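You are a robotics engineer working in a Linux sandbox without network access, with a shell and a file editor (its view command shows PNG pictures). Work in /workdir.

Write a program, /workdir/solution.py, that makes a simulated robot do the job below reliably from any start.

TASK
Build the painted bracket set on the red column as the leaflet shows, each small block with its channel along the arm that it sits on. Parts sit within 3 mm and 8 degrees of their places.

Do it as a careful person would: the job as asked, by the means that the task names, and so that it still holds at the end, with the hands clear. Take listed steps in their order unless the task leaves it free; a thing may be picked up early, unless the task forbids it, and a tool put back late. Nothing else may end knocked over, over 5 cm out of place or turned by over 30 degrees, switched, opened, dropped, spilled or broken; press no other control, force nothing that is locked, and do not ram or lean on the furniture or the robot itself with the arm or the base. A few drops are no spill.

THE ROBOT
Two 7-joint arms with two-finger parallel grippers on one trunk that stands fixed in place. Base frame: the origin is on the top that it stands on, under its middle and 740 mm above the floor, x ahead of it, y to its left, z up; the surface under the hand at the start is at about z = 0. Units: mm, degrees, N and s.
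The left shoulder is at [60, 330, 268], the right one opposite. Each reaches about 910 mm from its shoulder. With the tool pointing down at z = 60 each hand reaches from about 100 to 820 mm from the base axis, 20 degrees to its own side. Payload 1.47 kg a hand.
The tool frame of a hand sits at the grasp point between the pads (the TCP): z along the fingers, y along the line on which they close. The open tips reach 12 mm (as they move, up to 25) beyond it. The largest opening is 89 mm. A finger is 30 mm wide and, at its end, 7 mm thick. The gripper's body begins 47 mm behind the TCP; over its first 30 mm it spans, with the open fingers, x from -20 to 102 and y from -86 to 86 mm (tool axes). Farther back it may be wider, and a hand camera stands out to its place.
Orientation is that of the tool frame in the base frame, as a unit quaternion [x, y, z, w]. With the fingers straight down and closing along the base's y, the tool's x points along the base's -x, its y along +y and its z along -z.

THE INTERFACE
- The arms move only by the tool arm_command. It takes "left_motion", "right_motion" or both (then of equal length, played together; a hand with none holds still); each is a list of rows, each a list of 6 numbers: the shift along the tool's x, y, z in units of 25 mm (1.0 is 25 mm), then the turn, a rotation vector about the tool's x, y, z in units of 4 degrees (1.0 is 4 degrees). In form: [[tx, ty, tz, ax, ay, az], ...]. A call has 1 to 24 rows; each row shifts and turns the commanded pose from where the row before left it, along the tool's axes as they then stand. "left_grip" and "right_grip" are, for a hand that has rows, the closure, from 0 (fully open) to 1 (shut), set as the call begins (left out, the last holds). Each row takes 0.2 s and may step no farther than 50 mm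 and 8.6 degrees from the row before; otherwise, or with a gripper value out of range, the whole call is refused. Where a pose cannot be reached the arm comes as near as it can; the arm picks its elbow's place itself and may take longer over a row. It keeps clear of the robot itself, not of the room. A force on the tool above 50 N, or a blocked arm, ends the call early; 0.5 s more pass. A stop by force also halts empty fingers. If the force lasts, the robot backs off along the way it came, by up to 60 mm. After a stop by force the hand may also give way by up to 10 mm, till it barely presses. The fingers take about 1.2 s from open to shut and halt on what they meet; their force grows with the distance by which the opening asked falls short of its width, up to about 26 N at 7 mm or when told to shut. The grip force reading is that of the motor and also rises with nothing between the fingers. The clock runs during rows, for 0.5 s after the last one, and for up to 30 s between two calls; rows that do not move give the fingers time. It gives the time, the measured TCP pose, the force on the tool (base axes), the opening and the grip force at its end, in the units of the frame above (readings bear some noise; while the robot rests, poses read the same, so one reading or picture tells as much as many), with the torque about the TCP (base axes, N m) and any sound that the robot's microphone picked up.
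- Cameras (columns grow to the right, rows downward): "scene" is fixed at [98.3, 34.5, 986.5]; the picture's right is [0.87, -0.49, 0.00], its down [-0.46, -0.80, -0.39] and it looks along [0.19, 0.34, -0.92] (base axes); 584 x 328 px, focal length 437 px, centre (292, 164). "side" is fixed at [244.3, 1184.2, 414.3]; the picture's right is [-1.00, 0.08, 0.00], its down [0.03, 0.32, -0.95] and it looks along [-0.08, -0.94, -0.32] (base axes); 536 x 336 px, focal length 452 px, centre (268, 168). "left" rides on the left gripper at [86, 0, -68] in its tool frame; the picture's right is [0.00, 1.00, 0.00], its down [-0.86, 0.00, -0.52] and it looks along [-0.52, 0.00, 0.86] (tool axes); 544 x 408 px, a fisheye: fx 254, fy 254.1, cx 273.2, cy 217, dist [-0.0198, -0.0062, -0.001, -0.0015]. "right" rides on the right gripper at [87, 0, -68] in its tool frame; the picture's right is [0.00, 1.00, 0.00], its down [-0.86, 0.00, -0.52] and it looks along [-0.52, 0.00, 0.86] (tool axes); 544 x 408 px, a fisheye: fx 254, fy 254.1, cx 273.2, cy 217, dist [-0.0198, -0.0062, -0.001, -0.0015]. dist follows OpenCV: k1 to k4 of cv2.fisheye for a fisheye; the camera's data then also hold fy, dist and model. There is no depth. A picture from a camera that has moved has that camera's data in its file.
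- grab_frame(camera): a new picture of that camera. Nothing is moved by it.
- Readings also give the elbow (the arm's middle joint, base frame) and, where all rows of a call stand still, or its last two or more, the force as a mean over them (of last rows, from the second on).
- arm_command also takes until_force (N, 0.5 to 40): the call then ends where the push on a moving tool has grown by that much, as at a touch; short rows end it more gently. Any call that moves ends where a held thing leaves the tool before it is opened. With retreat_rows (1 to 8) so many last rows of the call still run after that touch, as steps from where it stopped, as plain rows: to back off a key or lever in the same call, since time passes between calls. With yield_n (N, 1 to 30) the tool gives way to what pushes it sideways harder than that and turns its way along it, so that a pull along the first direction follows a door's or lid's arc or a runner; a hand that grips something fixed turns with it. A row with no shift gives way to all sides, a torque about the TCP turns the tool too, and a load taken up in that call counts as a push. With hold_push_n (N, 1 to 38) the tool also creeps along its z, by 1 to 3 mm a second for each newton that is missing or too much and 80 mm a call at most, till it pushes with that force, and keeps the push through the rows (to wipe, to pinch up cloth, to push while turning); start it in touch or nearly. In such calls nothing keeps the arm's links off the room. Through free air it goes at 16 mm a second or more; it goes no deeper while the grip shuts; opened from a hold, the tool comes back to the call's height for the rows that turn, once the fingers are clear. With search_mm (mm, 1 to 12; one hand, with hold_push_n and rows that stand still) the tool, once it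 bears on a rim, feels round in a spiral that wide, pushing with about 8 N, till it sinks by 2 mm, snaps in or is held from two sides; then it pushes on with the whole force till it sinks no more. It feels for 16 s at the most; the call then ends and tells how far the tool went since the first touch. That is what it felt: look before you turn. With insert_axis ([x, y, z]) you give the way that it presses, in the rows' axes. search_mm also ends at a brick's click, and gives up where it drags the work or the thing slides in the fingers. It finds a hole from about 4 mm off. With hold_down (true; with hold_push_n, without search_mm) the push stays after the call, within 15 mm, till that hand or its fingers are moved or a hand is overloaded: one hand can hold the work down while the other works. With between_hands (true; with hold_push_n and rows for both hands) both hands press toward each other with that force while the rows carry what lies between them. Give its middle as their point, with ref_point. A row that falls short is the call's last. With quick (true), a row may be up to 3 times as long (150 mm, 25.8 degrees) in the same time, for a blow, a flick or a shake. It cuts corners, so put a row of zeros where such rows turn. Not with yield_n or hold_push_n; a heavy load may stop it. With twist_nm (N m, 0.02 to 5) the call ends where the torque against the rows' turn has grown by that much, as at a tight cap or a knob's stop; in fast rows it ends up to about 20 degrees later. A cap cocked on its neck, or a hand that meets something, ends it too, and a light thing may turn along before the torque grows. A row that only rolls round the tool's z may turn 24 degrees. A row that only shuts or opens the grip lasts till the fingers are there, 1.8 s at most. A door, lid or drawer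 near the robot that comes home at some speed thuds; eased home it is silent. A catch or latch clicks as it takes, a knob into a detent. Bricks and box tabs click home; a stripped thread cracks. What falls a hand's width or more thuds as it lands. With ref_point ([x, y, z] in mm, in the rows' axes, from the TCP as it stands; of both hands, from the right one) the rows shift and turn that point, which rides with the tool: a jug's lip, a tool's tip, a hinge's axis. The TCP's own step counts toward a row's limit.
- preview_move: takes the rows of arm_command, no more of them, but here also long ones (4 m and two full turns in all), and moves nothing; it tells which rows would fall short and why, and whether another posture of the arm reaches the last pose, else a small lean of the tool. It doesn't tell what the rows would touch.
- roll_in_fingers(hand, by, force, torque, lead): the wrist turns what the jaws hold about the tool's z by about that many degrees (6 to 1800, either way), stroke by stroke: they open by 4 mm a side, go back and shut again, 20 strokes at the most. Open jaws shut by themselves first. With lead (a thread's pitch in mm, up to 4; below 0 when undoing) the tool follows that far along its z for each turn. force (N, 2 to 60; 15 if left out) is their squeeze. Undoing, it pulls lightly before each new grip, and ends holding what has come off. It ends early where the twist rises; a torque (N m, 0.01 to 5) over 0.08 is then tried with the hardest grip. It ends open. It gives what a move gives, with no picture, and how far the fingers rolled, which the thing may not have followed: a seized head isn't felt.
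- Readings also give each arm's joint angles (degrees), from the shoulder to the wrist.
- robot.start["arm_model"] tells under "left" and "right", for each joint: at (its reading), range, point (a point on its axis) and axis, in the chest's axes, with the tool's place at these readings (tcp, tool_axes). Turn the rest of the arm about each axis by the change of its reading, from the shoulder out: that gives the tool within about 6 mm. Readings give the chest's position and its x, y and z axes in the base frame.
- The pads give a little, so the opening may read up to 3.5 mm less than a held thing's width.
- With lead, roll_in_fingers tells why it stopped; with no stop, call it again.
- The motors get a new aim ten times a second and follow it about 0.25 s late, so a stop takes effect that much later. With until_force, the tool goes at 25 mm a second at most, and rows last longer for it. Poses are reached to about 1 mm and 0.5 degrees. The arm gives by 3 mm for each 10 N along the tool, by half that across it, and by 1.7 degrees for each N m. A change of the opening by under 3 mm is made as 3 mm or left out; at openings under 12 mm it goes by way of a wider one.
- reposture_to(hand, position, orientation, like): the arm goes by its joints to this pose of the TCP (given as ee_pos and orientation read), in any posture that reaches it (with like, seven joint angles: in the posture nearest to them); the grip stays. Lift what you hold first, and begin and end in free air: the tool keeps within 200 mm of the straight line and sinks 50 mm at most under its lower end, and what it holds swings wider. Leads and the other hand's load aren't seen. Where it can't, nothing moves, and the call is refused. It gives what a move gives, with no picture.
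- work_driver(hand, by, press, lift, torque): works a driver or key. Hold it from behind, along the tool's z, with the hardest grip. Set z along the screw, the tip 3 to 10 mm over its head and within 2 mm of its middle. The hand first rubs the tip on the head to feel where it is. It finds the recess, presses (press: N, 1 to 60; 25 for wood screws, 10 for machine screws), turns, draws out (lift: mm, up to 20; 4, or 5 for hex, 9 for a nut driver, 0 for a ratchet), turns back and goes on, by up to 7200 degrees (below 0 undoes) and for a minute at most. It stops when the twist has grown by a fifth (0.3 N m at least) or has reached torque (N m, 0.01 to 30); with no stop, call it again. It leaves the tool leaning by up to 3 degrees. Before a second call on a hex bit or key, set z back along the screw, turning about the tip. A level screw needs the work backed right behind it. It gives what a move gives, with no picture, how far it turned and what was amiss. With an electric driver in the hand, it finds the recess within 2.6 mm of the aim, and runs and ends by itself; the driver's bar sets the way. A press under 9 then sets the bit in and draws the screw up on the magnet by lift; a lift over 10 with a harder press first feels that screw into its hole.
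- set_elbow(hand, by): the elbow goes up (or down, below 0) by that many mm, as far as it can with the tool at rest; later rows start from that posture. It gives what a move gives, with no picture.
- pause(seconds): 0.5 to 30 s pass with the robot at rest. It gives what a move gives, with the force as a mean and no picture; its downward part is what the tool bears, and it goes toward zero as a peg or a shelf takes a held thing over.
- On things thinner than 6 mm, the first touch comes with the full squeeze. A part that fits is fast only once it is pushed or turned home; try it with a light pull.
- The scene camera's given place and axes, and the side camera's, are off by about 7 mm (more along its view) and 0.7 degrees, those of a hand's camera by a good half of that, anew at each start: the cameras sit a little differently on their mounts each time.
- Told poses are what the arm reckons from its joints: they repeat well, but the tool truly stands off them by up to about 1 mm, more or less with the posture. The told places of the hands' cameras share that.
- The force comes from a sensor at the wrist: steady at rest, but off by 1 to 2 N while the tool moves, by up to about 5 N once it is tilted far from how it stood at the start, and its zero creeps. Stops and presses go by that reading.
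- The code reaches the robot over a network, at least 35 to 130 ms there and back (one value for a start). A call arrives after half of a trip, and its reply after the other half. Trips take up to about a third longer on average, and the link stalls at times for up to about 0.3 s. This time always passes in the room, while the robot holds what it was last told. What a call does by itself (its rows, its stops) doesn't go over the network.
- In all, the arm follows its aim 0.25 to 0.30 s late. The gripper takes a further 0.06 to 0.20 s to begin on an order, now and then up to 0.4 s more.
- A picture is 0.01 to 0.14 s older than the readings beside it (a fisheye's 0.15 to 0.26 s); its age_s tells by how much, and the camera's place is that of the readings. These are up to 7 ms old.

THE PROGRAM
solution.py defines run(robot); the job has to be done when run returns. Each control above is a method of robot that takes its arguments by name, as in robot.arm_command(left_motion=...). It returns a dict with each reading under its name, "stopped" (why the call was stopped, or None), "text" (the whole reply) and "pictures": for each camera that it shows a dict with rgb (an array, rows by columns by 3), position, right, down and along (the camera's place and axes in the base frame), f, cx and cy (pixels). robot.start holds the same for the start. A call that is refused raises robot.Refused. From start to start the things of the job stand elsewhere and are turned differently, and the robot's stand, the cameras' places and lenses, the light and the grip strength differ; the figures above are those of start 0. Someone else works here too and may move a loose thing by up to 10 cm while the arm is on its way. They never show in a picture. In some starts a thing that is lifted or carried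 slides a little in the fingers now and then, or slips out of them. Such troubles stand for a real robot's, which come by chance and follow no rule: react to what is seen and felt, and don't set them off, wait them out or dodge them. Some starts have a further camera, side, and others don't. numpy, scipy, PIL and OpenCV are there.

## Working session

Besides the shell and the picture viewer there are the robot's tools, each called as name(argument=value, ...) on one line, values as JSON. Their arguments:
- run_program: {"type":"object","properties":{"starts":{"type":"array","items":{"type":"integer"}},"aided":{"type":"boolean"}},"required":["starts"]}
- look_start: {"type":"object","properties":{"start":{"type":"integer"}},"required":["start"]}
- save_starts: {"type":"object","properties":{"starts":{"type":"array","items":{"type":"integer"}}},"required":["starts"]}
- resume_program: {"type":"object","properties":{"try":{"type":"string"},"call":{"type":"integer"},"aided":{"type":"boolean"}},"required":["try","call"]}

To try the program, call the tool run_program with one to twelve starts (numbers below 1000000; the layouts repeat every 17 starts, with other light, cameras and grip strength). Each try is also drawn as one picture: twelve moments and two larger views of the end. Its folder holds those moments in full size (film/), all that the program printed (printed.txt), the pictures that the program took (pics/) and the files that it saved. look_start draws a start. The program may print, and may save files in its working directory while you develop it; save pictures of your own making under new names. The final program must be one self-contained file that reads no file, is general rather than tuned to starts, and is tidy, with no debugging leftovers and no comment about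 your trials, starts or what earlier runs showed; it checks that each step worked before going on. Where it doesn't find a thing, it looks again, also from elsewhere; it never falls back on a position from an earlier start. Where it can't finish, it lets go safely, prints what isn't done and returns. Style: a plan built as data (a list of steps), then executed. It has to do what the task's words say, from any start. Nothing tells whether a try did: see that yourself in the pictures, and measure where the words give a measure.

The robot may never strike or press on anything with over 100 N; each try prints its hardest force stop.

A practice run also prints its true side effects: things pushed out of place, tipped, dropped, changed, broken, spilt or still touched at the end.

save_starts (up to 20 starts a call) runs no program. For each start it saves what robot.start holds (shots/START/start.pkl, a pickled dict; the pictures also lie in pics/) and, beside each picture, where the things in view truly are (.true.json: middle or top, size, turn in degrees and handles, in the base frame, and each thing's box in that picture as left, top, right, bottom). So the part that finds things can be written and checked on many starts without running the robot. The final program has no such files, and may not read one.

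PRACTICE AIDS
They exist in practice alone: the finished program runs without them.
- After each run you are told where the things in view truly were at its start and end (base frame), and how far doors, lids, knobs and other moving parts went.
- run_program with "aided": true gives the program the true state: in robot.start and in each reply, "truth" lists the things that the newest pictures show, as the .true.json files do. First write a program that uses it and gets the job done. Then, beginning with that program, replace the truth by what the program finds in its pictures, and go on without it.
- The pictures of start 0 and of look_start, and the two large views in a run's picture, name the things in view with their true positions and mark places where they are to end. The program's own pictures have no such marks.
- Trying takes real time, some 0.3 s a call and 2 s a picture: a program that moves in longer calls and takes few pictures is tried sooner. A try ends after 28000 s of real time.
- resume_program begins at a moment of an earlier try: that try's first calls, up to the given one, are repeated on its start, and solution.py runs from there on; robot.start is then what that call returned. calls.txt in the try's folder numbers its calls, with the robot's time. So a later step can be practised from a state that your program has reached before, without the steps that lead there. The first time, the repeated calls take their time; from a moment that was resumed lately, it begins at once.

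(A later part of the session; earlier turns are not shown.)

```bash
cd /workdir; cat src/d_scene.py; cat src/a_z_plan.py
```

```text
# ---------------------------------------------------------------- planning

# A grip: the tool's pose in the part's frame, the part's width between the pads, the opening to take it with,
# and the pose in which it can set the part down.
Grip = namedtuple('Grip', 'hold width opening cost rest')
Choice = namedtuple('Choice', 'cost part arm grip direct')
Push = namedtuple('Push', 'cost arm start end')

# For each shape: its width between the pads, and (offset toward the camera, height of the tips, cost).
FINGER_PLACES = {
    CAP: (56, [(0, 10, 0)]),
    BLOCK: (30, [(0, 3.3, 0)]),
    SHORT_GREEN: (18, [(0, 16.5, 0), (28, 16.5, 1), (-28, 16.5, 1), (46, 8, 2), (-46, 8, 2)]),
    SHORT_BLUE: (18, [(28, 16.5, 0), (-28, 16.5, 0), (46, 8, 1.5), (-46, 8, 1.5)]),
    LONG_GREEN: (18, [(0, 14, 0), (28, 23, 1), (60, 18, 3), (-60, 18, 3)]),
    LONG_BLUE: (18, [(28, 23, 0), (60, 18, 3), (-60, 18, 3)]),
}
TILTS = (0, -12, 12, -20, 20, -25, 25, -30, 30, -35, 35, 45)
OPEN_TO_TAKE, OPEN_TO_LEAVE = 20, 10
RELAY_COST = 6
BETWEEN_PADS = np.array([1, 0, 1, 0, 1, 0])


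@lru_cache
def upright_grips(shape):
    """The ways to hold a part from above."""
    width, places = FINGER_PLACES[shape]
    ways = []
    for (along, height, cost), yaw, tilt in itertools.product(places, range(0, 360, 90 if width > 20 else 180), TILTS):
        rise = 15.5 * math.sin(math.radians(abs(tilt)))
        hold = turn(z=yaw) @ shift(-along, 0, height + rise) @ backed(FINGERS_DOWN @ turn(y=tilt), finger_reach(width))
        if height + 2 * rise < shape.high[2] + 5:
            ways.append(Grip(hold, width, width + OPEN_TO_TAKE, cost + abs(tilt) / 10, np.eye(4)))
    return ways


@lru_cache
def all_round_grips(shape):
    """The ways to hold a part from any side. The nearer to upright one can set it down, the cheaper it is."""
    if shape.colour == 'gold':
        tilts = range(-180, 180, 15)
        pinches = [(shift(z=0.7 * shape.high[2]) @ turn(z=yaw), FINGER_PLACES[shape][0]) for yaw in range(0, 360, 90)]
    else:
        tilts, (near, far) = (0, -20, 20, 35), (25, 42) if shape.high[0] < 80 else (56, 60)
        pinches = [(shift(end * along, 0, shape.high[2] - 19.5) @ turn(x=roll) @ turn(z=yaw), width)
                   for roll, width, along in ((0, 18, far), (90, 26, near), (-90, 26, near), (180, 18, near))
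                   for end in (-1, 1) for yaw in (0, 180)]
    ways = []
    for (pinch, width), tilt, depth, room in itertools.product(pinches, tilts, (5, 0), (OPEN_TO_TAKE, OPEN_TO_LEAVE)):
        hold = pinch @ backed(FINGERS_DOWN @ turn(y=tilt), finger_reach(width) - depth)
        rest = turn(*rotation_of(FINGERS_DOWN @ turn(y=np.clip(tilt, -30, 45)) @ inverse(hold)))
        rest = turn(z=-yaw_of(rest)) @ rest
        cost = lean_of(rest) / 10 + (5 - depth) / 4 + (OPEN_TO_TAKE - room) / 6
        ways.append(Grip(hold, width, width + room, cost, raised(rest, -Part(shape, rest).foot)))
    return ways


def grips(part):
    """The ways to take a part as it lies, cheapest first."""
    if part.standing:
        ways = upright_grips(part.shape)
    else:
        slants = [(grip, 180 - lean_of(part.pose @ grip.hold)) for grip in all_round_grips(part.shape)]
        ways = [grip._replace(cost=grip.cost + slant / 25) for grip, slant in slants if slant < 62]
    return sorted(ways, key=lambda grip: grip.cost)


def alike(shape, pose):
    """The poses in which the shape looks the same as in this one."""
    return [pose @ turn(z=yaw) for yaw in range(0, 360, shape.period)]


class Target:
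    """A part's place, and what it costs to bring the part there: at best, and with a stop on the table."""

    def __init__(self, scene, shape, pose):
        self.scene, self.poses, self.risks = scene, alike(shape, pose), {}
        least = math.inf
        for grip, arm in itertools.product(upright_grips(shape), scene.arms):
            if 2 * grip.cost < least:
                least = min(least, grip.cost + self.cost(arm, grip))
        self.least = least if least < math.inf else 0
        self.relay = max(RELAY_COST, self.least + 2)

    def cost(self, arm, grip):
        key = arm, grip.hold.tobytes()
        if key not in self.risks:
            self.risks[key] = self.scene.best_hold(arm, self.poses, grip)[0]
        return grip.cost + self.risks[key]


class Scene:
    """What is known of the table, and which ways the arms can take over it."""

    def __init__(self, arms):
        self.arms, self.room = arms, Room()
        self.loose, self.built, self.foreseen = [], {}, []
        self.outline = None
        self.failures = []
        self.shoulders = [arm.chain.shoulder for arm in arms]
        self.stands = np.vstack([POST[:6], *(beads(63, 6, top * (1, 1, 0), top) for top in self.shoulders)])

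    @property
    def parts(self):
        return self.loose + list(self.built.values())

    @property
    def column(self):
        return self.built['column']

    def besides(self, part):
        return [other for other in self.parts if other is not part]

    def neighbours(self, parts, reach):
        """The loose parts within that reach of one of these, nearest first."""
        gaps = {other: min((other.gap(place(part.pose, part.shape.points)) for part in parts if part is not other),
                           default=math.inf) for other in self.loose}
        return sorted((other for other in gaps if gaps[other] < reach), key=gaps.get)

    def other(self, arm):
        return self.arms[arm is self.arms[0]]

    def load(self, arm):
        return next((part for part in self.loose if part.holder is arm), None)

    @contextmanager
    def foreseeing(self, shape):
        """Counts all as built that comes before the last part of that shape. Gives that part's target."""
        last = max(i for i, step in enumerate(PLAN) if step.shape is shape)
        self.foreseen = [Part(step.shape, self.column.pose @ step.place)
                         for step in PLAN[:last] if step.name not in self.built]
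        try:
            yield Target(self, shape, self.column.pose @ PLAN[last].place)
        finally:
            self.foreseen = []

    def map_room(self, views):
        """Notes the room that the views show to be free, and the stretch of table that the kit lies on."""
        self.room.carve(views, self.parts, self.stands)
        corners = [place(part.pose, part.shape.corners) for part in self.parts]
        self.outline = ConvexHull(np.vstack(corners + self.shoulders)[:, :2])

    def clearance(self, balls, spared=()):
        """How near the balls come to the table, its far edge or a part."""
        gap = (np.minimum(balls[:, 2], FAR_EDGE - balls[:, 0]) - balls[:, 3]).min()
        for part in self.parts + self.foreseen:
            if part.holder is None and part not in spared:
                close = balls[norm(balls[:, :3] - part.middle) < part.shape.radius + balls[:, 3] + 12]
                if len(close):
                    gap = min(gap, part.gap(close[:, :3], close[:, 3]))
        return gap

    def risk(self, arm, joints, opening, spared=(), load=None, margin=0.0):
        """Infinite where the arm would touch the robot or a part; else it grows near them and near the unseen."""
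        if joints is None:
            return math.inf
        tool, near, far = arm.chain.links(joints)
        fingers, body = (carried(tool, balls) for balls in gripper_balls(round(opening)))
        outer = np.r_[fingers, body]
        if load:
            fingers = np.r_[fingers, as_balls(place(tool @ load.pose, load.shape.points[::8]))]
        moving = np.r_[fingers, body, far]
        to_robot = min(gap_between(outer, near) - 28, gap_between(np.r_[fingers, body], near) - 10,
                       gap_between(moving, POST) - 14, gap_between(moving, self.other(arm).space))
        moving[:, 3] += margin + np.r_[np.full(len(fingers), 0.3), np.full(len(body) + len(far), 2.0)]
        halves = np.split(moving, [len(fingers)])
        to_fingers, to_body = (self.clearance(balls, spared) for balls in halves)
        if min(to_robot, to_fingers, to_body) < 0:
            return math.inf
        nearness = max(0, 2 - to_fingers) * 1.5 + (max(0, 12 - to_body) / 5) ** 2 + (max(0, 18 - to_robot) / 9) ** 2
        unseen = sum(max(0, 5 - self.room.gap(balls)) / 5 for balls in halves)
        strain = max(0, 20 - arm.chain.margin(joints)) / 30 + max(0, 65 - joints[3]) / 15 + max(0, 25 - joints[5]) / 8
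        return nearness + unseen + strain

    def passing_risk(self, arm, pose, margin):
        """The risk of the pose for the hand as it is, with its load."""
        return self.risk(arm, arm.chain.posture(pose), arm.opening, (), self.load(arm), margin)

    def work_risk(self, arm, pose, opening, spared=()):
        """The risk of coming to the pose along the fingers."""
        risk = 0
        for distance in (0, 22, 45):
            if risk < math.inf:
                risk = max(risk, self.risk(arm, arm.chain.posture(backed(pose, distance)), opening, spared))
        return risk

    def best_hold(self, arm, poses, grip):
        """Of these poses of a held part, the one that is safest to set it down in, with its risk."""
        return min(((self.work_risk(arm, pose @ grip.hold, grip.width + OPEN_TO_LEAVE), pose) for pose in poses),
                   key=lambda entry: entry[0])

    def mistrust(self, pose):
        """The added cost of a pose of the tool at which something has gone wrong before."""
        return sum(5 for failed in self.failures if norm(difference(pose, failed)) < 12)

    def choose(self, candidates, target, limit=math.inf):
        """Which part to take, with which arm and how, to bring it to the target, if any, or at least nearer."""
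        best, relay = Choice(limit, None, None, None, False), target.relay if target else RELAY_COST
        for rank, part in enumerate(candidates):
            ways = upright_grips(part.shape) if part in self.built.values() else grips(part)
            for grip, arm in itertools.product(ways, self.arms):
                pose = part.pose @ grip.hold
                cost = grip.cost + 8 * rank + self.mistrust(pose)
                onward = min(target.cost(arm, grip), relay) if target and cost < best.cost else relay
                cost += onward
                if cost < best.cost:
                    cost += self.work_risk(arm, pose, grip.opening, [part])
                if cost < best.cost:
                    cost += self.way_up(arm, backed(pose, 45), 300, grip.opening, None)[0]
                if cost < best.cost:
                    best = Choice(cost, part, arm, grip, onward < relay)
        return best if best.part else None

    def meeting(self, giver, grip):
        """Where and how the other hand can take the held part by a grip that is a quarter turn nearer to upright."""
        taker, shape = self.other(giver), self.load(giver).shape
        best = Choice(math.inf, None, taker, None, False)
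        for second in all_round_grips(shape):
            first_axis, second_axis = grip.hold[:3, 2], second.hold[:3, 2]
            if (abs(lean_of(grip.rest) - lean_of(second.rest) - 90) > 10 or grip.hold[0, 3] * second.hold[0, 3] > 0
                    or second.cost > lean_of(second.rest) / 10):
                continue
            level = turn(x=180 + math.degrees(math.atan2(*(first_axis + second_axis)[1:])))
            for z, x, y, yaw in itertools.product((150, 330), (300, 400, 500), (0, -120, 120), range(0, 360, 30)):
                pose, risk = shift(x, y, z) @ turn(z=yaw) @ level, z / 300
                if risk >= best.cost or (pose @ grip.hold)[1, 2] * giver.side > -0.4:
                    continue
                joints = giver.chain.posture(pose @ grip.hold)
                risk += self.risk(giver, joints, grip.width, (), self.load(giver), 20) + self.mistrust(pose @ grip.hold)
                if risk < best.cost:
                    with giver.staying(joints):
                        risk += self.work_risk(taker, pose @ second.hold, second.opening)
                if risk < best.cost:
                    best = Choice(risk, Part(shape, pose), taker, second, False)
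        if not best.part:
            raise Trouble(f'the hands cannot meet to turn the {shape.name}')
        return best

    def is_clear(self, points, margin):
        """Whether the points lie about on the kit's stretch of table, with that margin to everything."""
        balls, sides = as_balls(points), self.outline.equations
        outside = points[:, :2] @ sides[:, :2].T + sides[:, 2]
        return (outside.max() < 50 - 2 * margin and outside.mean(0).max() < -10
                and self.room.gap(balls) > margin - 5 and gap_between(balls, POST) > 30
                and all(part.gap(points) > margin for part in self.parts if part.holder is None))

    def free_spots(self, arm, grip, margin):
        """Where the held part has room, as upright poses: all the nearest places, and a sample of the others."""
        points = place(grip.rest, self.load(arm).shape.points[::8])
        low, high = self.outline.min_bound, self.outline.max_bound
        grid = np.array(list(itertools.product(*(np.arange(a, b, 25) for a, b in zip(low, high)), [0])))
        spots = (shift(*middle) @ turn(z=yaw) for middle in grid[np.argsort(norm(grid - arm.pose[:3, 3]))]
                 for yaw in range(0, 360, 45 if margin > 20 else 30))
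        free = (spot for spot in spots if self.is_clear(place(spot, points), margin))
        return (spot for count, spot in enumerate(free) if count < 150 or count % 7 == 0)

    def clearing(self, arm, grip, target):
        """A free place on the table to set the held part down, from which it can be taken to the target."""
        shape = self.load(arm).shape
        for margin, risk, limit in ((25, 1.5, target.least + 1.5), (25, 6, target.relay), (12, 6, target.relay),
                                    (12, math.inf, None), (4, math.inf, None)):
            for spot in self.free_spots(arm, grip, margin):
                if (self.best_hold(arm, [raised(spot @ grip.rest, 5)], grip)[0] < risk
                        and (limit is None or self.choose([Part(shape, spot)], target, limit))):
                    note('clearing', shape.name, margin, risk, limit, target.least, spot[:2, 3])  #D
                    return spot @ grip.rest
        raise Trouble(f'there is no free place for the {shape.name}')

    def push_ways(self, part):
        """The bearings and distances that bring the part over the table, past all else, to where it has room."""
        def gaps(points):
            return np.array([self.room.depth_at(points).min(), gap_between(as_balls(points), self.stands) - 40,
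                             *(other.gap(points) for other in self.besides(part))])

        points = place(part.pose, part.shape.points[::4])
        least = gaps(points).clip(max=0) - 1
        for bearing in range(0, 360, 15):
            for distance in range(5, 190, 5):
                moved = gaps(points + turn(z=bearing)[:3, 0] * distance)
                if any(moved < least):
                    break
                if moved.min() > 25 and distance >= 40:
                    yield bearing, distance
                    break

    def push_for(self, part):
        """How shut fingers can push the part to where it has room; None if they cannot."""
        best = Push(math.inf, None, None, None)
        leans = [(0, 0), *itertools.product((20, 35), range(0, 360, 90))]
        for bearing, distance in self.push_ways(part):
            frame = shift(*part.middle[:2]) @ turn(z=bearing)
            points = place(inverse(frame) @ part.pose, part.shape.points)
            back = points[np.abs(points[:, 1]) < 16, 0].min() - 22
            for arm, yaw, (lean, side) in itertools.product(self.arms, range(0, 360, 90), leans):
                tip = shift(back, 0, max(0, part.foot) + 4 + lean / 4) @ turn(*turn(z=side)[:3, 0] * lean) @ turn(z=yaw)
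                start, end = (frame @ shift(along) @ tip @ backed(FINGERS_DOWN, finger_reach(0))
                              for along in (0, distance + 12))
                cost = distance / 50 + lean / 20 + self.mistrust(start)
                if cost < best.cost:
                    cost += self.work_risk(arm, start, 0)
                if cost < best.cost:
                    cost += max(self.work_risk(arm, end, 0, [part]),
                                *(self.risk(arm, arm.chain.posture(pose), 0, [part]) for pose in line(start, end, 15)))
                if cost < best.cost:
                    best = Push(cost, arm, start, end)
        return best if best.arm else None

    def way_out(self, arm):
        """The pose high over the table to which the gripper has most room from where it is."""
        balls, rise = np.vstack(gripper_balls(round(arm.opening))), max(20, 380 - arm.aim[2, 3])
        tops = [shift(*arm.aim[:2, 2] * -slant, rise) @ arm.aim for slant in (0, 100, 200)]
        gaps = [min(20, *(self.clearance(carried(pose, balls)) for pose in line(arm.aim, top, 20))) for top in tops]
        return tops[np.argmax(gaps)]

    def way_up(self, arm, pose, height, opening, load):
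        """The safest pose at that height that a straight way joins with this one, with its risk."""
        chain, best = arm.chain, (math.inf, None)
        above = raised(pose, height - pose[2, 3])
        distance, bearing = chain.polar(pose)[:2]
        outward = turn(z=bearing)[:3, 0] * (np.clip(distance, 280, 560) - distance)
        slant = pose[:3, 2] * (-150, -150, 0)
        offsets = [(0, 0, 0), outward, slant, (70, 0, 0), (150, 0, 0), (100, 120, 0), (100, -120, 0), (-100, 0, 0)]
        for extra, offset in enumerate(offsets):
            via = shift(*offset) @ above
            risk = 0.05 * extra + self.risk(arm, chain.posture(via), opening, (), load, 18)
            for count, step in enumerate(line(pose, via, 15)[1:-1]):
                if risk < best[0]:
                    joints = chain.posture(step)
                    passing = self.risk(arm, joints, opening, (), load, min(6, 2 * count))
                    if passing == math.inf:
                        passing = 8 + self.risk(arm, joints, opening, (), load)
                    risk = max(risk, 0.3 * passing)
            if risk < best[0]:
                best = (risk, via)
        return best

    def route(self, arm, goal, opening, load=None):
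        """The poses on a clear way to the goal, no higher than need be: up, and round the shoulder. None if none."""
        chain, best = arm.chain, (math.inf, None)
        lowest = max(125, arm.aim[2, 3], goal[2, 3])
        for height in np.arange(lowest, max(lowest, 380) + 1, 35):
            detour = (height - lowest) / 200
            if detour >= best[0]:
                break
            risks, ends = zip(*(self.way_up(arm, end, height, opening, load) for end in (arm.aim, goal)))
            if max(risks) + detour >= best[0]:
                continue
            first, last = (chain.polar(end) for end in ends)
            count = math.ceil(max(2, abs(last[0] - first[0]) / 220, abs(last[1] - first[1]) / 60))
            for bulge in (0, 70, 140, -70):
                vias = [chain.from_polar(first + (last - first) * share + (bulge * (0 < share < 1), 0, 0, 0, 0, 0))
                        for share in np.linspace(0, 1, count + 1)]
                risk = detour + abs(bulge) / 500 + max(*risks, self.swing_risk(arm, vias, opening, load))
                if risk < best[0]:
                    best = (risk, vias)
                if risk < detour + max(risks) + 0.1:
                    break
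        return best[1]

    def swing_risk(self, arm, vias, opening, load):
        """The risk of going through the poses joint by joint."""
        postures, risk = [arm.chain.posture(via) for via in vias], 0
        if any(joints is None for joints in postures):
            return math.inf
        for first, last in zip(postures, postures[1:]):
            change = last - first
            for share in np.linspace(0, 1, 2 + int(np.abs(change).max() / 15 + np.abs(change[:4]).max() / 4)):
                if risk < math.inf:
                    risk = max(risk, self.risk(arm, first + change * share, opening, (), load, 18))
        return risk


# ---------------------------------------------------------------- the plan

# A fitting: from how high over its seat a part may meet its guides, the lowest height at which it can be caught
# on them, the height under which it counts as seated, and how hard it may be pushed without tipping what is built.
Fitting = namedtuple('Fitting', 'rim ledge slack push')
ON_PEG = Fitting(7, 5.2, 1.7, 1.6)

# A step: which part, its place in the column's frame, and the parts that guide it there.
Step = namedtuple('Step', 'name shape place guides fitting')
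ACROSS = turn(z=90)
PLAN = [
    Step('cap block', CAP, shift(z=125.2), ['column'], Fitting(12, 9, 4, 5)),
    Step('short green arm', SHORT_GREEN, shift(z=146.2), ['cap block'], Fitting(14, 5.2, 2.6, 3)),
    Step('short blue arm', SHORT_BLUE, ACROSS @ shift(z=146.2), ['cap block', 'short green arm'],
         Fitting(26, 10, 5, 3)),
    Step('lower block 1', BLOCK, shift(50, 0, 172.2), ['short green arm'], ON_PEG),
    Step('lower block 2', BLOCK, shift(-50, 0, 172.2), ['short green arm'], ON_PEG),
    Step('lower block 3', BLOCK, ACROSS @ shift(50, 0, 172.2), ['short blue arm'], ON_PEG),
    Step('lower block 4', BLOCK, ACROSS @ shift(-50, 0, 172.2), ['short blue arm'], ON_PEG),
    Step('long green arm', LONG_GREEN, shift(z=172.2), ['lower block 1', 'lower block 2'], Fitting(9, 8, 4, 3)),
    Step('long blue arm', LONG_BLUE, ACROSS @ shift(z=172.2), ['lower block 3', 'lower block 4', 'long green arm'],
         Fitting(38, 8, 4, 3)),
    Step('upper block 1', BLOCK, shift(90, 0, 210.7), ['long green arm'], ON_PEG),
    Step('upper block 2', BLOCK, shift(-90, 0, 210.7), ['long green arm'], ON_PEG),
    Step('upper block 3', BLOCK, ACROSS @ shift(90, 0, 210.7), ['long blue arm'], ON_PEG),
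    Step('upper block 4', BLOCK, ACROSS @ shift(-90, 0, 210.7), ['long blue arm'], ON_PEG),
]
PLACES = {'column': np.eye(4), **{step.name: step.place for step in PLAN}}
# For each step, the steps whose parts lie on its part: those that it guides, and those right over it.
LOADS = {step.name: {upper.name for upper in PLAN[i + 1:]
                     if step.name in upper.guides or np.allclose(upper.place[:2, 3], step.place[:2, 3])}
         for i, step in enumerate(PLAN)}
# The cap has play on the column's tenon: in the end the long arms are turned into line with the column.
SQUARING, SQUARE_WITHIN = [step for step in PLAN if step.shape in (LONG_GREEN, LONG_BLUE)], 0.6
KIT = (CAP, LONG_GREEN, LONG_BLUE, SHORT_GREEN, SHORT_BLUE, BLOCK)
TRIES = 12
```

```bash
cd /workdir; sed -n 1,350p src/e_job.py
```

```text
# ---------------------------------------------------------------- keeping track of things

# Where each hand looks from: distance and bearing from its shoulder, and the camera's side.
LOOKOUTS = [(400, 65, -100), (400, 25, 100), (540, 15, 0), (420, -15, -100), (560, -30, 0), (400, -50, 100)]
MORE_LOOKOUTS = [(320, -60, -60), (540, -50, 110), (300, -10, 30), (560, -5, -110), (300, 35, -40), (520, 50, 110)]
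PLAY = np.array([0.2, 0.2, 0.5, 0, 0, 0.3])


def nearest(poses, pose):
    return min(poses, key=lambda other: norm(difference(other, pose)))


class Scout:
    """Moves the arms over the table and keeps the scene in line with what their cameras show."""

    def __init__(self, robot):
        readings = dict(robot.start)
        self.arms = [Arm(robot, name, readings) for name in ('left', 'right')]
        self.scene = Scene(self.arms)

    def travel(self, arm, goal):
        """Brings a hand to the goal on a clear way, once the other one is at rest."""
        scene, other = self.scene, self.scene.other(arm)
        if other.space is other.resting_space and norm(difference(other.aim, other.rest)) > 10 and goal is not arm.rest:
            self.travel(other, other.rest)
        change = difference(goal, arm.aim)
        if norm(change[:3]) > 120 or norm(change[3:]) > 25 or any(
                scene.passing_risk(arm, pose, 1) == math.inf for pose in line(arm.aim, goal, 20)):
            vias = scene.route(arm, goal, arm.opening, scene.load(arm))
            if vias is None and scene.way_up(arm, goal, 380, arm.opening, scene.load(arm))[1] is not None:
                self.untwist(arm)
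                vias = scene.route(arm, goal, arm.opening, scene.load(arm))
            if vias is None:
                raise Trouble(f'the {arm.name} arm has no clear way')
            arm.move(vias[0])
            for via in vias[1:]:
                arm.swing(via)
        arm.move(goal, 25)

    def untwist(self, arm):
        """Feels its way up out of a posture from which no clear way is known, and takes a plain one there."""
        note('untwist', arm.name, arm.chain.polar(arm.aim))  #D
        arm.play(line(arm.aim, self.scene.way_out(arm), 10), until_force=6)
        distance, bearing, height, _, _, roll = arm.chain.polar(arm.aim)
        plain = [np.clip(distance, 320, 480), np.clip(bearing, -70, 70), 380, 0, 0, np.clip(roll, -90, 90)]
        if height > 300:
            arm.swing(arm.chain.from_polar(plain))

    def pictures(self, arm, pose, directions=(180,)):
        """Pictures from the pose and from beside it, about in these directions from the camera's side."""
        self.travel(arm, pose)
        heading, views = yaw_of(pose @ turn(x=180)), []
        for direction in directions:
            sides = [shift(*place(turn(z=heading + direction + change), (60, 0, height))) @ pose
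                     for height in (5, 40) for change in (0, -45, 45, -90, 90, 180)]
            risks = [0.2 * rank + max(self.scene.passing_risk(arm, via, 2 * count)
                                      for count, via in enumerate(line(pose, side, 16)))
                     for rank, side in enumerate(sides)]
            if min(risks) < math.inf:
                arm.move(sides[np.argmin(risks)], 25)
                views.append(arm.look())
                arm.move(pose, 25)
        return views + [arm.look()]

    def survey(self, lookouts):
        """Pictures of the whole table by both hands."""
        views = []
        for arm, (distance, bearing, roll) in itertools.product(self.arms, lookouts):
            with suppress(Trouble):
                self.travel(arm, arm.chain.from_polar([distance, bearing * arm.side, 340, 0, 0, roll * arm.side]))
                views.append(arm.look())
        return views

    def look_around(self, point, height, arm=None):
        """Pictures from over the point, with the camera on different sides."""
        arm = arm or min(self.arms, key=lambda arm: abs(arm.chain.polar(shift(*point))[0] - 400))
        distance, bearing = arm.chain.polar(shift(*point))[:2]
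        views = []
        for roll in (-110, 0, 110):
            for up, out in itertools.product((0, 50, 100, 150, 220), (0, -90, 90)):
                pose = arm.chain.from_polar([np.clip(distance + out, 250, 600), bearing, height + up, 0, 0, roll])
                if self.scene.passing_risk(arm, pose, 25) < 1:
                    with suppress(Trouble):
                        self.travel(arm, pose)
                        views.append(arm.look())
                    break
        return views

    def prepare(self):
        """Finds the column and the parts, maps the free room and calibrates the hand cameras."""
        scene, views = self.scene, []
        for arm in self.arms:
            arm.move(raised(arm.aim, max(0, 350 - arm.aim[2, 3])))
            self.travel(arm, arm.rest)
        for lookouts in (LOOKOUTS, MORE_LOOKOUTS):
            views += self.survey(lookouts)
            calibrate([Part(shape, pose_at(spot)) for shape in KIT for spot in spots(views, shape, TABLE, 700)],
                      views, (10, 8, 6, 4, 3, 2))
            for column in discover(COLUMN, 1, views, [], TABLE, 750):
                column.pose = nearest(alike(COLUMN, column.pose), shift(*column.pose[:3, 3]) @ ACROSS)
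                scene.built, scene.loose = {'column': column}, []
                for shape in KIT:
                    scene.loose += discover(shape, self.missing(shape), views, scene.parts, column.middle, 520)
            if scene.built and not any(map(self.missing, KIT)):
                break
        if not scene.built:
            raise Trouble('the column is not in sight')
        scene.map_room(views)
        for arm in self.arms[::-1]:
            views += self.look_around(scene.column.middle, 190, arm)
        calibrate(scene.parts, views, FINE)
        self.update(views, scene.parts)
        self.find_missing(views, scene.column.middle, None)
        note('prepare', [arm.mount for arm in self.arms], len(scene.loose), len(views))  #D
        scene.map_room(views)

    def missing(self, shape):
        return max(0, sum(step.shape is shape for step in PLAN) - sum(part.shape is shape for part in self.scene.parts))

    def is_due(self, step):
        return step.name not in self.scene.built and set(step.guides) <= set(self.scene.built)

    def goal_of(self, step):
        """Where the step's part fits into its guides, drawn toward its true place as far as the play allows."""
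        guides = [(self.scene.built[name], PLACES[name]) for name in step.guides]
        planned = np.vstack([place(pose, part.shape.corners) for part, pose in guides])
        actual = np.vstack([place(part.pose, part.shape.corners) for part, _ in guides])
        a, b = ((points - points.mean(0))[:, :2] @ (1, 1j) for points in (planned, actual))
        frame = shift(*actual.mean(0)) @ turn(z=np.angle(np.vdot(a, b), deg=True)) @ shift(*-planned.mean(0))
        goal = frame @ step.place
        return nudged(goal, difference(self.scene.column.pose @ step.place, goal).clip(-PLAY, PLAY))

    def sits(self, part, step):
        """Whether the part is at the place of that step."""
        error = difference(nearest(alike(part.shape, part.pose), self.goal_of(step)), self.goal_of(step))
        return part.shape is step.shape and norm(error[:3]) < 2.5 and norm(error[3:]) < 6

    def confirm(self, part, views):
        """Fits a loose part anew. Tells whether the views show it about where it was."""
        doubt = ON_TABLE if part.standing else (3, 3, 2, 3, 3, 3)
        agreement, fitted = best_fit(part.shape, [part.pose], views, self.scene.besides(part), doubt, COARSE)
        note('confirm', part.shape.name, agreement, fitted and difference(fitted.pose, part.pose))  #D
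        if agreement > SURE:
            part.pose = fitted.pose
        return agreement > SURE

    def showing(self, part, views):
        """The nearest views in which little of the part is hidden."""
        corners, others = place(part.pose, part.shape.corners), self.scene.besides(part)
        clear = [view for view in views if view.shows(corners, others).mean() > 0.6]
        return nearest_views(clear, part.middle, 4)

    def update(self, views, parts):
        """Fits those of the parts anew that are loose, and forgets the ones that are no longer there."""
        scene = self.scene
        for part in [part for part in parts if part in scene.loose and part.holder is None]:
            showing = self.showing(part, views)
            if showing and not self.confirm(part, showing) and painted_share(part, showing, scene.parts) < 0.7:
                scene.loose.remove(part)

    def verify(self, step, views):
        """Measures a built part and forgets it if it is gone or off its place. Tells whether it is there."""
        scene, part, goal = self.scene, self.scene.built[step.name], self.goal_of(step)
        others, rim = scene.besides(part), step.fitting.rim
        fitted = Part(part.shape, part.pose)
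        agreement, = fit([([fitted], IN_PLACE)], views, others, FINE)
        first = agreement  #D
        if agreement < 0.75:
            poses = [raised(goal, height) @ turn(y=pitch) for height in (0, rim / 2, rim) for pitch in (0, -8, 8)]
            rival, twin = best_fit(part.shape, poses, views, others, (3, 3, 3, 5, 5, 4), COARSE)
            if rival > max(agreement + 0.1, SURE):
                agreement, fitted = rival, twin
        note('after', step.name, first, agreement, painted_share(fitted, views, others), difference(fitted.pose, goal), 'to column', difference(inverse(scene.column.pose @ step.place) @ fitted.pose, np.eye(4)))  #D
        if agreement > 0.4 and self.sits(fitted, step) and painted_share(fitted, views, others) > 0.7:
            part.pose = fitted.pose
        else:
            del scene.built[step.name]
        return step.name in scene.built

    def notice(self, step, views):
        """Counts the step as done if the views clearly show a part in its place."""
        scene, part = self.scene, Part(step.shape, self.goal_of(step))
        showing = self.showing(part, views)
        agreement, = fit([([part], IN_PLACE)], showing, scene.parts, FINE)
        note('notice', step.name, len(showing), agreement, self.sits(part, step))  #D
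        if agreement > 0.6 and self.sits(part, step) and painted_share(part, showing, scene.parts) > 0.7:
            scene.loose = [other for other in scene.loose if not overlap(other, part)]
            scene.built[step.name] = part

    def inspect(self, views):
        """Verifies what is built from the top down till parts are in their places, then looks at the places above."""
        built = self.scene.built
        for step in reversed(PLAN):
            if step.name in built and LOADS[step.name].isdisjoint(built):
                showing = self.showing(built[step.name], views)
                if showing:
                    self.verify(step, showing)
        for step in filter(self.is_due, PLAN):
            self.notice(step, views)

    def follow_column(self, views):
        """Fits the column anew, and the set that can turn on it. Tells whether both are about where they were."""
        scene, built = self.scene, list(self.scene.built.values())
        agreement, (column, *upper) = turned_fit(built, views, scene.loose, (3, 3, 1, 0.05, 0.05, 2))
        if agreement > SURE:
            column.pose[:3, :3] = scene.column.pose[:3, :3]
            fit([(group, ON_AXIS) for group in ([column], upper) if group], views, scene.loose)
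            note('column', agreement, difference(column.pose, scene.column.pose), 'yaw', yaw_of(column.pose), 'twist', upper and wrap(yaw_of(upper[0].pose) - yaw_of(column.pose), 90))  #D
            for part, twin in zip(built, [column, *upper]):
                part.pose = twin.pose
        else: note('column lost', agreement)  #D
        return agreement > SURE

    def follow_arm(self, step, views):
        """Fits a built arm anew, together with the blocks on its pegs."""
        built = self.scene.built
        parts = [built[step.name], *(built[upper.name] for upper in PLAN if upper.guides == [step.name])]
        agreement, twins = turned_fit(parts, nearest_views(views, parts[0].middle, 3), self.scene.parts, IN_PLACE)
        note('long arm', agreement, difference(twins[0].pose, parts[0].pose))  #D
        if agreement > SURE:
            for part, twin in zip(parts, twins):
                part.pose = twin.pose

    def twist_of(self, step):
        """By how much a built part stands turned against its place on the column."""
        return wrap(yaw_of(self.scene.built[step.name].pose) - yaw_of(self.scene.column.pose @ step.place), 180)

    def find_column(self):
        """Looks for the column, which may have been moved with all that is built on it. Returns the views."""
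        scene = self.scene
        views = self.look_around(scene.column.middle, 310)
        for lookouts in ((), LOOKOUTS):
            views += self.survey(lookouts)
            if self.follow_column(nearest_views(views, scene.column.middle, 3)):
                return views
            for found in discover(COLUMN, 1, views, [], scene.column.middle, 200):
                change = nearest(alike(COLUMN, found.pose), scene.column.pose) @ inverse(scene.column.pose)
                for part in scene.built.values():
                    part.pose = change @ part.pose
                self.follow_column(nearest_views(views, scene.column.middle, 3))
                return views
        raise Trouble('the column is not in sight')

    def adopt(self, part):
        """Counts a part that was found as built, if it sits in a place that is due, or else as loose."""
        scene = self.scene
        for step in filter(self.is_due, PLAN):
            if self.sits(part, step):
                part.pose = nearest(alike(part.shape, part.pose), self.goal_of(step))
                scene.built[step.name] = part
                return
        scene.loose.append(part)

    def find_missing(self, views, point, room, barren=()):
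        """Takes a close look at each lump of stray paint, high ones and those near the point first."""
        scene = self.scene
        lumps = [lump for colour in HUES if any(self.missing(shape) for shape in KIT if shape.colour == colour)
                 for lump in clouds(views, colour, scene.parts, room, scene.column.middle, 600, 6.0)
                 if all(norm(lump.middle - middle) > 15 for middle in barren)]
        for lump in sorted(lumps, key=lambda lump: norm(lump.middle[:2] - point[:2]) - 3 * lump.top):
            barren = [*barren, lump.middle]
            views = views + self.look_around(lump.middle, lump.top + 50)
            close = nearest_views(views, lump.middle, 6)
            finer = clouds(close, lump.colour, scene.parts, room, lump.middle, 130, 4.0)
            lump = min([other for other in finer if norm(other.middle - lump.middle) < 45] or [lump],
                       key=lambda other: norm(other.middle - lump.middle))
            shapes = [shape for shape in KIT if shape.colour == lump.colour and self.missing(shape)]
            agreement, part = any_pose(shapes, lump, close, scene.parts)
            note('lump', lump.colour, lump.middle, lump.top, agreement, part and (part.shape.name, part.middle, lean_of(part.pose), part.foot, part.standing))  #D
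            note_near(self.arms[0], lump.middle)  #D
            if agreement > 0.6:
                self.adopt(part)
                self.find_missing(views, point, room, barren[:-1])
                return

    def search(self, point, whole=True):
        """Looks round the point and over the column, and then farther till the place of each part is known."""
        views = self.look_around(point, 310)
        if whole:
            views += self.find_column()
            self.inspect(views)
        for lookouts in ((), LOOKOUTS, MORE_LOOKOUTS):
            views += self.survey(lookouts)
            self.update(views, self.scene.parts)
            self.find_missing(views, point, None if lookouts is MORE_LOOKOUTS else self.scene.room)
            if not any(map(self.missing, KIT)):
                break
        note_all(self.arms[0], self.scene)  #D


# ---------------------------------------------------------------- building

# Where a part is tried when it does not go in at once: toward the camera and across.
FEELERS = [[(0, 0), (-1.2, 0), (1.2, 0), (0, 1.1), (0, -1.1)],
           [(0, 0), (-2.4, 0), (2.4, 0), (-1.2, 1.1), (-1.2, -1.1), (1.2, 1.1), (1.2, -1.1), (-3.6, 0), (3.6, 0)]]


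class Builder(Scout):
    """Carries out the steps of the plan."""

    def __init__(self, robot):
        super().__init__(robot)
        self.arm, self.grip, self.weighed, self.finished = self.arms[0], None, set(), False

    def sight(self, part):
        """Brings the open hand over a part, and makes sure of its place and of what lies round it."""
        scene = self.scene
        for _ in range(3):
            expected = part.pose
            views = self.pictures(self.arm, backed(part.pose @ self.grip.hold, 40))
            if not self.confirm(part, views):
                scene.loose.remove(part)
                raise Trouble(f'the {part.shape.name} is no longer in its place')
            if norm(difference(part.pose, expected)) < 8:
                break
        known = len(scene.loose)
        self.update(views, [other for other in scene.besides(part) if norm(other.middle - part.middle) < 170])
        if len(scene.loose) < known:
            raise Trouble(f'something near the {part.shape.name} is no longer in its place')

    def grasp(self, choice):
        """Closes the fingers on the chosen part."""
        scene, part, arm, grip = self.scene, choice.part, choice.arm, choice.grip
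        self.arm, self.grip = arm, grip
        scene.failures.append(part.pose @ grip.hold)
        arm.grip(grip.opening)
        self.sight(part)
        pose = part.pose @ grip.hold
        if scene.work_risk(arm, pose, grip.opening, [part]) == math.inf:
            raise Trouble(f'the {part.shape.name} cannot be gripped that way')
        arm.move(backed(pose, 30), 10)
        arm.go(line(arm.aim, pose, 5) + [pose], until_force=10)
        arm.grip(0)
        note('gripped', arm.opening, difference(arm.pose, pose))  #D
        if not self.holding():
            raise Trouble(f'the fingers did not close on the {part.shape.name}')
        scene.failures.pop()
        meant = inverse(grip.hold)
        part.pose = nudged(meant, difference(inverse(arm.pose) @ part.pose, meant) * BETWEEN_PADS)
        part.holder = arm

    def holding(self):
        return abs(self.arm.opening - self.grip.width) < 4

    def take(self, choice):
        """Grips the chosen part and lifts it. One that has often resisted the fingers is pushed clear instead."""
        failures = sum(norm(pose[:3, 3] - choice.part.middle) < 70 for pose in self.scene.failures)
        if failures >= 3 and self.push_clear([choice.part]):
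```

```bash
cd /workdir; sed -n 351,700p src/e_job.py
```

```text
            raise Trouble(f'the {choice.part.shape.name} could not be gripped where it lay')
        rise = 8 if choice.part.foot < 100 else 40
        self.grasp(choice)
        self.arm.move(raised(self.arm.aim, rise), 4)
        self.arm.move(backed(self.arm.aim, 37), 13)

    def hand_over(self):
        """Passes the held part to the other hand, which can set it down nearer to upright."""
        scene, giver, grip, part = self.scene, self.arm, self.grip, self.scene.load(self.arm)
        choice, held = scene.meeting(giver, grip), part.pose
        note('meeting', choice.cost, choice.part.middle, giver.chain.polar(choice.part.pose @ grip.hold), choice.arm.chain.polar(choice.part.pose @ choice.grip.hold))  #D
        scene.failures.append(choice.part.pose @ grip.hold)
        self.travel(giver, choice.part.pose @ inverse(held))
        scene.failures.pop()
        part.pose, part.holder = giver.pose @ held, None
        with giver.staying(), suppress(Trouble):
            self.grasp(choice._replace(part=part))
        if part.holder is None:
            note('handover failed')  #D
            self.arm, self.grip, part.pose, part.holder = giver, grip, held, giver
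            scene.loose = [part, *(other for other in scene.loose if other is not part)]
        leaver = scene.other(self.arm)
        with self.arm.staying():
            leaver.grip(45)
            leaver.move(backed(leaver.aim, 70), 10)
            self.travel(leaver, leaver.rest)

    def check_hold(self, views):
        """Fits the held part anew, as it may have slid or turned between the pads."""
        part = self.scene.load(self.arm)
        others = self.scene.besides(part)
        best = Part(part.shape, part.pose, self.arm)
        agreement, = fit([([best], (2, 0.7, 0.1, 0.3, 0.1, 0.4))], views, others)
        first, steady = agreement, best  #D
        needed = agreement + 0.15
        for x, z, pitch in itertools.product((0, -4, 4, -9, 9, -14, 14), (0, 4), (0, -7, 7)) if needed < 1 else ():
            slid = Part(part.shape, shift(x, 0, z + 20) @ turn(y=pitch) @ shift(z=-20) @ part.pose, self.arm)
            rival, = fit([([slid], (4, 0.4, 3, 0.2, 5, 0.3))], views, others, COARSE[1:])
            if rival > max(needed, agreement):
                agreement, best = rival, slid
        note('hold', first, agreement, 'steady' if best is steady else 'SLID', difference(best.pose, part.pose))  #D
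        if agreement < SURE or not self.holding():
            raise Trouble(f'the {part.shape.name} does not sit in the fingers as it should')
        part.pose, self.grip = best.pose, self.grip._replace(hold=inverse(best.pose))
        note_held(self.arm, part)  #D

    def let_go(self):
        arm, part = self.arm, self.scene.load(self.arm)
        if part:
            part.pose, part.holder = arm.pose @ part.pose, None
        arm.grip(self.grip.width + OPEN_TO_LEAVE)
        arm.move(backed(arm.aim, 10), 5)
        arm.move(backed(arm.aim, 35), 12)

    def set_down(self, rest):
        """Sets the held part on the table in that pose. One that is left to tip over is no longer known."""
        arm, part = self.arm, self.scene.load(self.arm)
        pose = rest @ inverse(part.pose)
        self.travel(arm, raised(backed(pose, 30), 20))
        arm.move(raised(pose, 16), 10)
        under_tips = place(pose, np.vstack(gripper_pieces(self.grip.width)))[:, 2].min()
        arm.rise_to(pose[2, 3] - min(3, under_tips - 2), 1.5, until_force=4)
        self.let_go()
        part.pose = rest
        if not part.standing:
            self.scene.loose.remove(part)

    def line_up(self, step):
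        """Brings the held part over its place and measures both by sight. Returns the part's goal."""
        scene, arm, part = self.scene, self.arm, self.scene.load(self.arm)
        for _ in range(3):
            risk, goal = scene.best_hold(arm, alike(part.shape, self.goal_of(step)), self.grip)
            if risk == math.inf:
                break
            above = raised(goal @ inverse(part.pose), step.fitting.rim + 25)
            views = self.pictures(arm, above, (180,) if part.shape.colour == 'gold' else (135, -135))
            self.check_hold(views)
            if not self.follow_column(views):
                self.find_column()
                continue
            guides = [([scene.built[name]], (0.6, 0.6, 0.3, 0.1, 0.1, 1)) for name in step.guides]
            fit(guides, views, scene.parts, FINE[1:])
            goal = nearest(alike(part.shape, self.goal_of(step)), goal)
            if scene.best_hold(arm, [raised(goal, 1)], self.grip)[0] < math.inf:
                return goal
        raise Trouble(f'the {step.name} cannot be lined up with its place')

    def lower(self, fitting, goal, feelers):
        """Lowers the held part by feel, at and around its goal. Tells whether it went in."""
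        arm, (rim, ledge, slack, push) = self.arm, fitting
        pose = goal @ inverse(self.scene.load(arm).pose)
        heading, seat = turn(z=yaw_of(pose @ turn(x=180))), pose[2, 3]
        arm.go(line(arm.aim, raised(pose, rim + 5), 4), until_force=6)
        for along, across in feelers:
            arm.settle(shift(*place(heading, (along, across, rim + 3))) @ pose)
            bears = arm.feel_down(seat + ledge + 2.5, seat - 5, push)
            note('down', (along, across), difference(arm.pose, pose), arm.readings[arm.name + '_force'], bears)  #D
            if not self.holding():
                raise Trouble('the part slipped out of the fingers')
            if bears and arm.pose[2, 3] < seat + slack:
                arm.move(raised(arm.aim, 1.2))
                return True
            arm.rise_to(seat + rim + 4, 3)
            if not bears:
                break
        arm.move(raised(pose, rim + 25), 6)
        return False

    def seat(self, step):
        """Fits the held part into its place, lets go and checks that it sits there."""
        scene, arm, part = self.scene, self.arm, self.scene.load(self.arm)
        if not any(self.lower(step.fitting, self.line_up(step), feelers) for feelers in FEELERS):
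            raise Trouble(f'the {step.name} does not go in')
        self.let_go()
        views = self.pictures(arm, arm.aim)
        self.follow_column(views)
        scene.loose.remove(part)
        part.pose = nearest(alike(part.shape, part.pose), self.goal_of(step))
        scene.built[step.name] = part
        if not self.verify(step, views):
            raise Trouble(f'the {step.name} does not sit in its place')
        note_truth(arm, scene)  #D

    def put_aside(self):
        """Sets the held part down where it can still be reached when it is due."""
        with self.scene.foreseeing(self.scene.load(self.arm).shape) as target:
            rest = self.scene.clearing(self.arm, self.grip, target)
        self.set_down(rest)

    def push_clear(self, parts):
        """Pushes one of the parts, which cannot be gripped, to where it has room. Tells whether there was a way."""
        scene = self.scene
        for part in parts:
            push = scene.push_for(part) if part.foot < 45 else None
            if push:
                note('===== push', part.shape.name, part.middle, push.cost, push.arm.name, push.arm.chain.polar(push.start), difference(push.end, push.start))  #D
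                arm, self.arm, self.grip = push.arm, push.arm, None
                scene.failures.append(push.start)
                arm.grip(0)
                self.travel(arm, backed(push.start, 45))
                arm.go(line(arm.aim, push.start, 5), until_force=6)
                scene.loose.remove(part)
                arm.play(line(push.start, push.end, 5), until_force=6)
                arm.move(backed(arm.aim, 45), 10)
                self.search(push.end[:3, 3], whole=False)
                return True
        return False

    def clear_up(self):
        """Brings each part that lies askew, or on what is built, back onto its foot on the table."""
        scene = self.scene
        for _ in range(TRIES):
            astray = sorted((part for part in scene.loose if not part.standing), key=lambda part: -part.middle[2])
            choice = scene.choose(astray, None)
            if not choice:
                if self.push_clear(astray):
                    continue
                return
            note('===== rescue', choice.part.shape.name, choice.arm.name, round(choice.cost, 1), choice.part.middle, lean_of(choice.part.pose), lean_of(choice.grip.rest), choice.arm.chain.polar(choice.part.pose @ choice.grip.hold))  #D
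            on_top = choice.part.middle[2] > 100
            self.take(choice)
            if choice.part.shape.colour != 'gold' and lean_of(self.grip.rest) > 45:
                self.hand_over()
            self.put_aside()
            self.search(choice.part.middle, whole=on_top)

    def make_room(self):
        """Moves aside each part that would be hard to reach once more is built."""
        scene = self.scene
        for part in [part for part in scene.loose if part not in self.weighed and part.standing]:
            with scene.foreseeing(part.shape) as target:
                later = scene.choose([part], target)
            choice = scene.choose([part], target, later.cost - 5.5 if later else math.inf)
            if choice:
                note('===== aside', part.shape.name, choice.arm.name, round(choice.cost, 1), later and later.cost, part.pose[:3, 3], choice.arm.chain.polar(part.pose @ choice.grip.hold))  #D
                self.take(choice)
                self.put_aside()
            if choice or later:
                self.weighed.add(part)
            elif not scene.neighbours([part], 60) and self.push_clear([part]):
                return

    def uncover(self, shape):
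        """Makes room for the fingers at a loose part of that shape: moves a neighbour aside, or the part itself."""
        wanted = [part for part in self.scene.loose if part.shape is shape]
        choice = self.scene.choose(self.scene.neighbours(wanted, 40), None)
        if choice:
            note('===== uncover', choice.part.shape.name, choice.arm.name, round(choice.cost, 1), choice.part.middle)  #D
            self.take(choice)
            self.put_aside()
        elif not self.push_clear(wanted):
            raise Trouble(f'no {shape.name} is within reach')

    def carry_out(self, step):
        """Brings a part of the step's kind to its place, or to where it can be taken there."""
        scene, target = self.scene, Target(self.scene, step.shape, self.goal_of(step))
        candidates = sorted((part for part in scene.loose if part.shape is step.shape and part.standing),
                            key=lambda part: norm(part.middle[:2] - scene.column.middle[:2]))
        choice = scene.choose(candidates, target)
        if not choice:
            self.uncover(step.shape)
            return
        note('=====', step.name, choice.arm.name, round(choice.cost, 1), 'least', target.least, choice.direct, choice.part.pose[:3, 3], choice.arm.chain.polar(choice.part.pose @ choice.grip.hold))  #D
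        self.take(choice)
        if choice.direct:
            self.seat(step)
        else:
            self.set_down(scene.clearing(self.arm, self.grip, target))

    def turn_back(self, step):
        """Pinches a built arm and turns it, with all that it rests on, into line with the column."""
        scene, part, square = self.scene, self.scene.built[step.name], self.scene.column.pose @ step.place
        choice = scene.choose([part], None)
        if not choice:
            raise Trouble(f'the {step.name} is not within reach')
        arm, grip = self.arm, self.grip = choice.arm, choice.grip
        note('===== turn', step.name, arm.name, round(choice.cost, 1), self.twist_of(step), arm.chain.polar(part.pose @ grip.hold), grip.hold[:3, 3])  #D
        arm.grip(grip.opening)
        views = self.pictures(arm, backed(part.pose @ grip.hold, 45))
        if not self.follow_column(views):
            raise Trouble('the column is no longer in its place')
        self.follow_arm(step, views)
        pose = part.pose @ grip.hold
        arm.move(backed(pose, 40), 10)
        arm.go(line(arm.aim, pose, 4), until_force=6)
        arm.settle(pose)
        before = np.array(arm.readings[arm.name + '_force'])  #D
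        arm.grip(0)
        note('pinched', arm.opening, difference(arm.pose, pose), np.array(arm.readings[arm.name + '_force']) - before)  #D
        if self.holding():
            arm.feel_down(arm.aim[2, 3] - 0.5, arm.aim[2, 3] - 1.5, 1.2)
            note('pressed', difference(arm.pose, pose), np.array(arm.readings[arm.name + '_force']) - before)  #D
            change = about(part.pose, wrap(yaw_of(square) - yaw_of(arm.pose @ inverse(grip.hold)), 180))
            arm.go([change @ arm.aim] * 3, until_force=6)
            note('turned', yaw_of(change), difference(arm.pose, change @ pose), wrap(yaw_of(square) - yaw_of(arm.pose @ inverse(grip.hold)), 180), np.array(arm.readings[arm.name + '_force']) - before)  #D
            for other in list(scene.built.values())[1:]:
                other.pose = change @ other.pose
        self.let_go()

    def finish(self):
        """Checks the whole set from above, and turns back the long arm that is most out of line, if one is."""
        views = self.find_column()
        for step in SQUARING:
            self.follow_arm(step, views)
        self.inspect(views)
        if self.undone(PLAN):
            raise Trouble(f'the {self.undone(PLAN)[0].name} has left its place')
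        step = max(SQUARING, key=lambda step: abs(self.twist_of(step)))
        note('finish', [self.twist_of(step) for step in PLAN if step.shape is not BLOCK], [norm((part.pose - self.scene.column.pose @ PLACES[name])[:2, 3]) for name, part in self.scene.built.items()])  #D
        note_truth(self.arm, self.scene)  #D
        self.finished = abs(self.twist_of(step)) < SQUARE_WITHIN
        if not self.finished:
            self.turn_back(step)

    def empty_hand(self):
        """Sets down what the hand still holds, opens it and draws it back."""
        arm, part = self.arm, self.scene.load(self.arm)
        if part:
            arm.grip(0)
            if self.holding():
                arm.move(raised(arm.aim, 10), 5)
                self.put_aside()
                return
            self.scene.loose.remove(part)
        if self.grip:
            arm.grip(max(arm.opening, self.grip.opening))
        arm.play(line(arm.aim, backed(arm.aim, 30), 10))

    def undone(self, plan):
        return [step for step in plan if step.name not in self.scene.built]

    def remaining(self, plan):
        """The names of all that is still to do."""
        return [step.name for step in self.undone(plan)] + ([] if self.finished else ['squaring'])

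    def execute(self, plan):
        """Works on the first step that is not done, till all are; after a setback it looks round first."""
        tries, setback = Counter(), False
        while self.remaining(plan):
            due = self.remaining(plan)[0]
            tries[due] += 1
            if tries[due] > TRIES:
                raise Trouble(f'too many setbacks at the {due}')
            try:
                if setback:
                    point = self.arm.pose[:3, 3]
                    self.empty_hand()
                    self.search(point)
                setback = False
                self.clear_up()
                self.make_room()
                if self.undone(plan):
                    self.carry_out(self.undone(plan)[0])
                else:
                    self.finish()
            except Trouble as trouble:
                print(f'Setback at the {due}: {trouble}')
                setback = True

    def stand_back(self):
        """Lets go of what is still held and brings both hands clear."""
        with suppress(Trouble):
            self.empty_hand()
        for arm in self.arms:
            with suppress(Trouble):
                self.travel(arm, arm.rest)


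def run(robot):
    builder = Builder(robot)
    try:
        builder.prepare()
        builder.execute(PLAN)
    except Trouble as trouble:
        print(f'Giving up: {trouble}')
    builder.stand_back()
    remaining = builder.remaining(PLAN)
    print(f'Not done: {", ".join(remaining)}' if remaining else 'The bracket set is built.')
```

```bash
cd /workdir; cat dev/n.sh; grep -n -i "setback\|giving\|not done\|built\." runs/039_start127/printed.txt | cut -c1-330; echo; grep -n -i "setback\|giving\|not done\|built\." runs/039_start135/printed.txt | cut -c1-250; ls runs/039_start127 runs/039_start135
```

```text
#!/bin/bash
# n.sh run [pattern]
grep -v "rated\|  truth" /workdir/runs/$1/notes.txt | awk '/ prepare /{f=1} f' | grep -E "${2:-.}" | sed 's/  */ /g; s/\[ /[/g' | cut -c1-${W:-200}
2:Setback at the short green arm: injected drop
3:Setback at the short green arm: the small block is no longer in its place
4:Setback at the short green arm: the small block is no longer in its place
5:Setback at the short green arm: something near the small block is no longer in its place
6:Setback at the short green arm: the small block could not be gripped where it lay
7:Setback at the short green arm: the right arm did not arrive: stopped in row 4 (right hand): the held thing left the tool; the commanded pose is now the measured one
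8:Setback at the short green arm: the right arm refused: it found no way there; nothing moved
9:Setback at the short green arm: the right arm refused: it found no way there; nothing moved
10:Setback at the short green arm: the right arm refused: it found no way there; nothing moved
11:Setback at the short green arm: the right arm refused: it found no way there; nothing moved
12:Setback at the short green arm: the right arm refused: it found no way there; nothing moved
13:Setback at the short green arm: the right arm refused: it found no way there; nothing moved
14:Giving up: too many setbacks at the short green arm
15:Not done: short green arm, short blue arm, lower block 1, lower block 2, lower block 3, lower block 4, long green arm, long blue arm, upper block 1, upper block 2, upper block 3, upper block 4, squaring

2:Setback at the lower block 3: injected drop
4:Setback at the lower block 4: injected drop
5:Setback at the long green arm: the long green arm is no longer in its place
6:Setback at the long green arm: the right arm has no clear way
7:Setback at the long green arm: the column is not in sight
8:Setback at the long green arm: the column is not in sight
9:Setback at the long green arm: the column is not in sight
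10:Setback at the long green arm: the column is not in sight
11:Setback at the long green arm: the column is not in sight
12:Setback at the long green arm: the column is not in sight
13:Setback at the long green arm: the column is not in sight
14:Setback at the long green arm: the column is not in sight
15:Setback at the long green arm: the column is not in sight
16:Setback at the long green arm: the column is not in sight
17:Giving up: too many setbacks at the long green arm
18:Not done: long green arm, long blue arm, upper block 1, upper block 2, upper block 3, upper block 4, squaring
runs/039_start127:
calls.txt
film
film.png
log.pkl
notes.txt
pics
printed.txt
solution.py

runs/039_start135:
calls.txt
film
film.png
log.pkl
notes.txt
pics
printed.txt
solution.py
```

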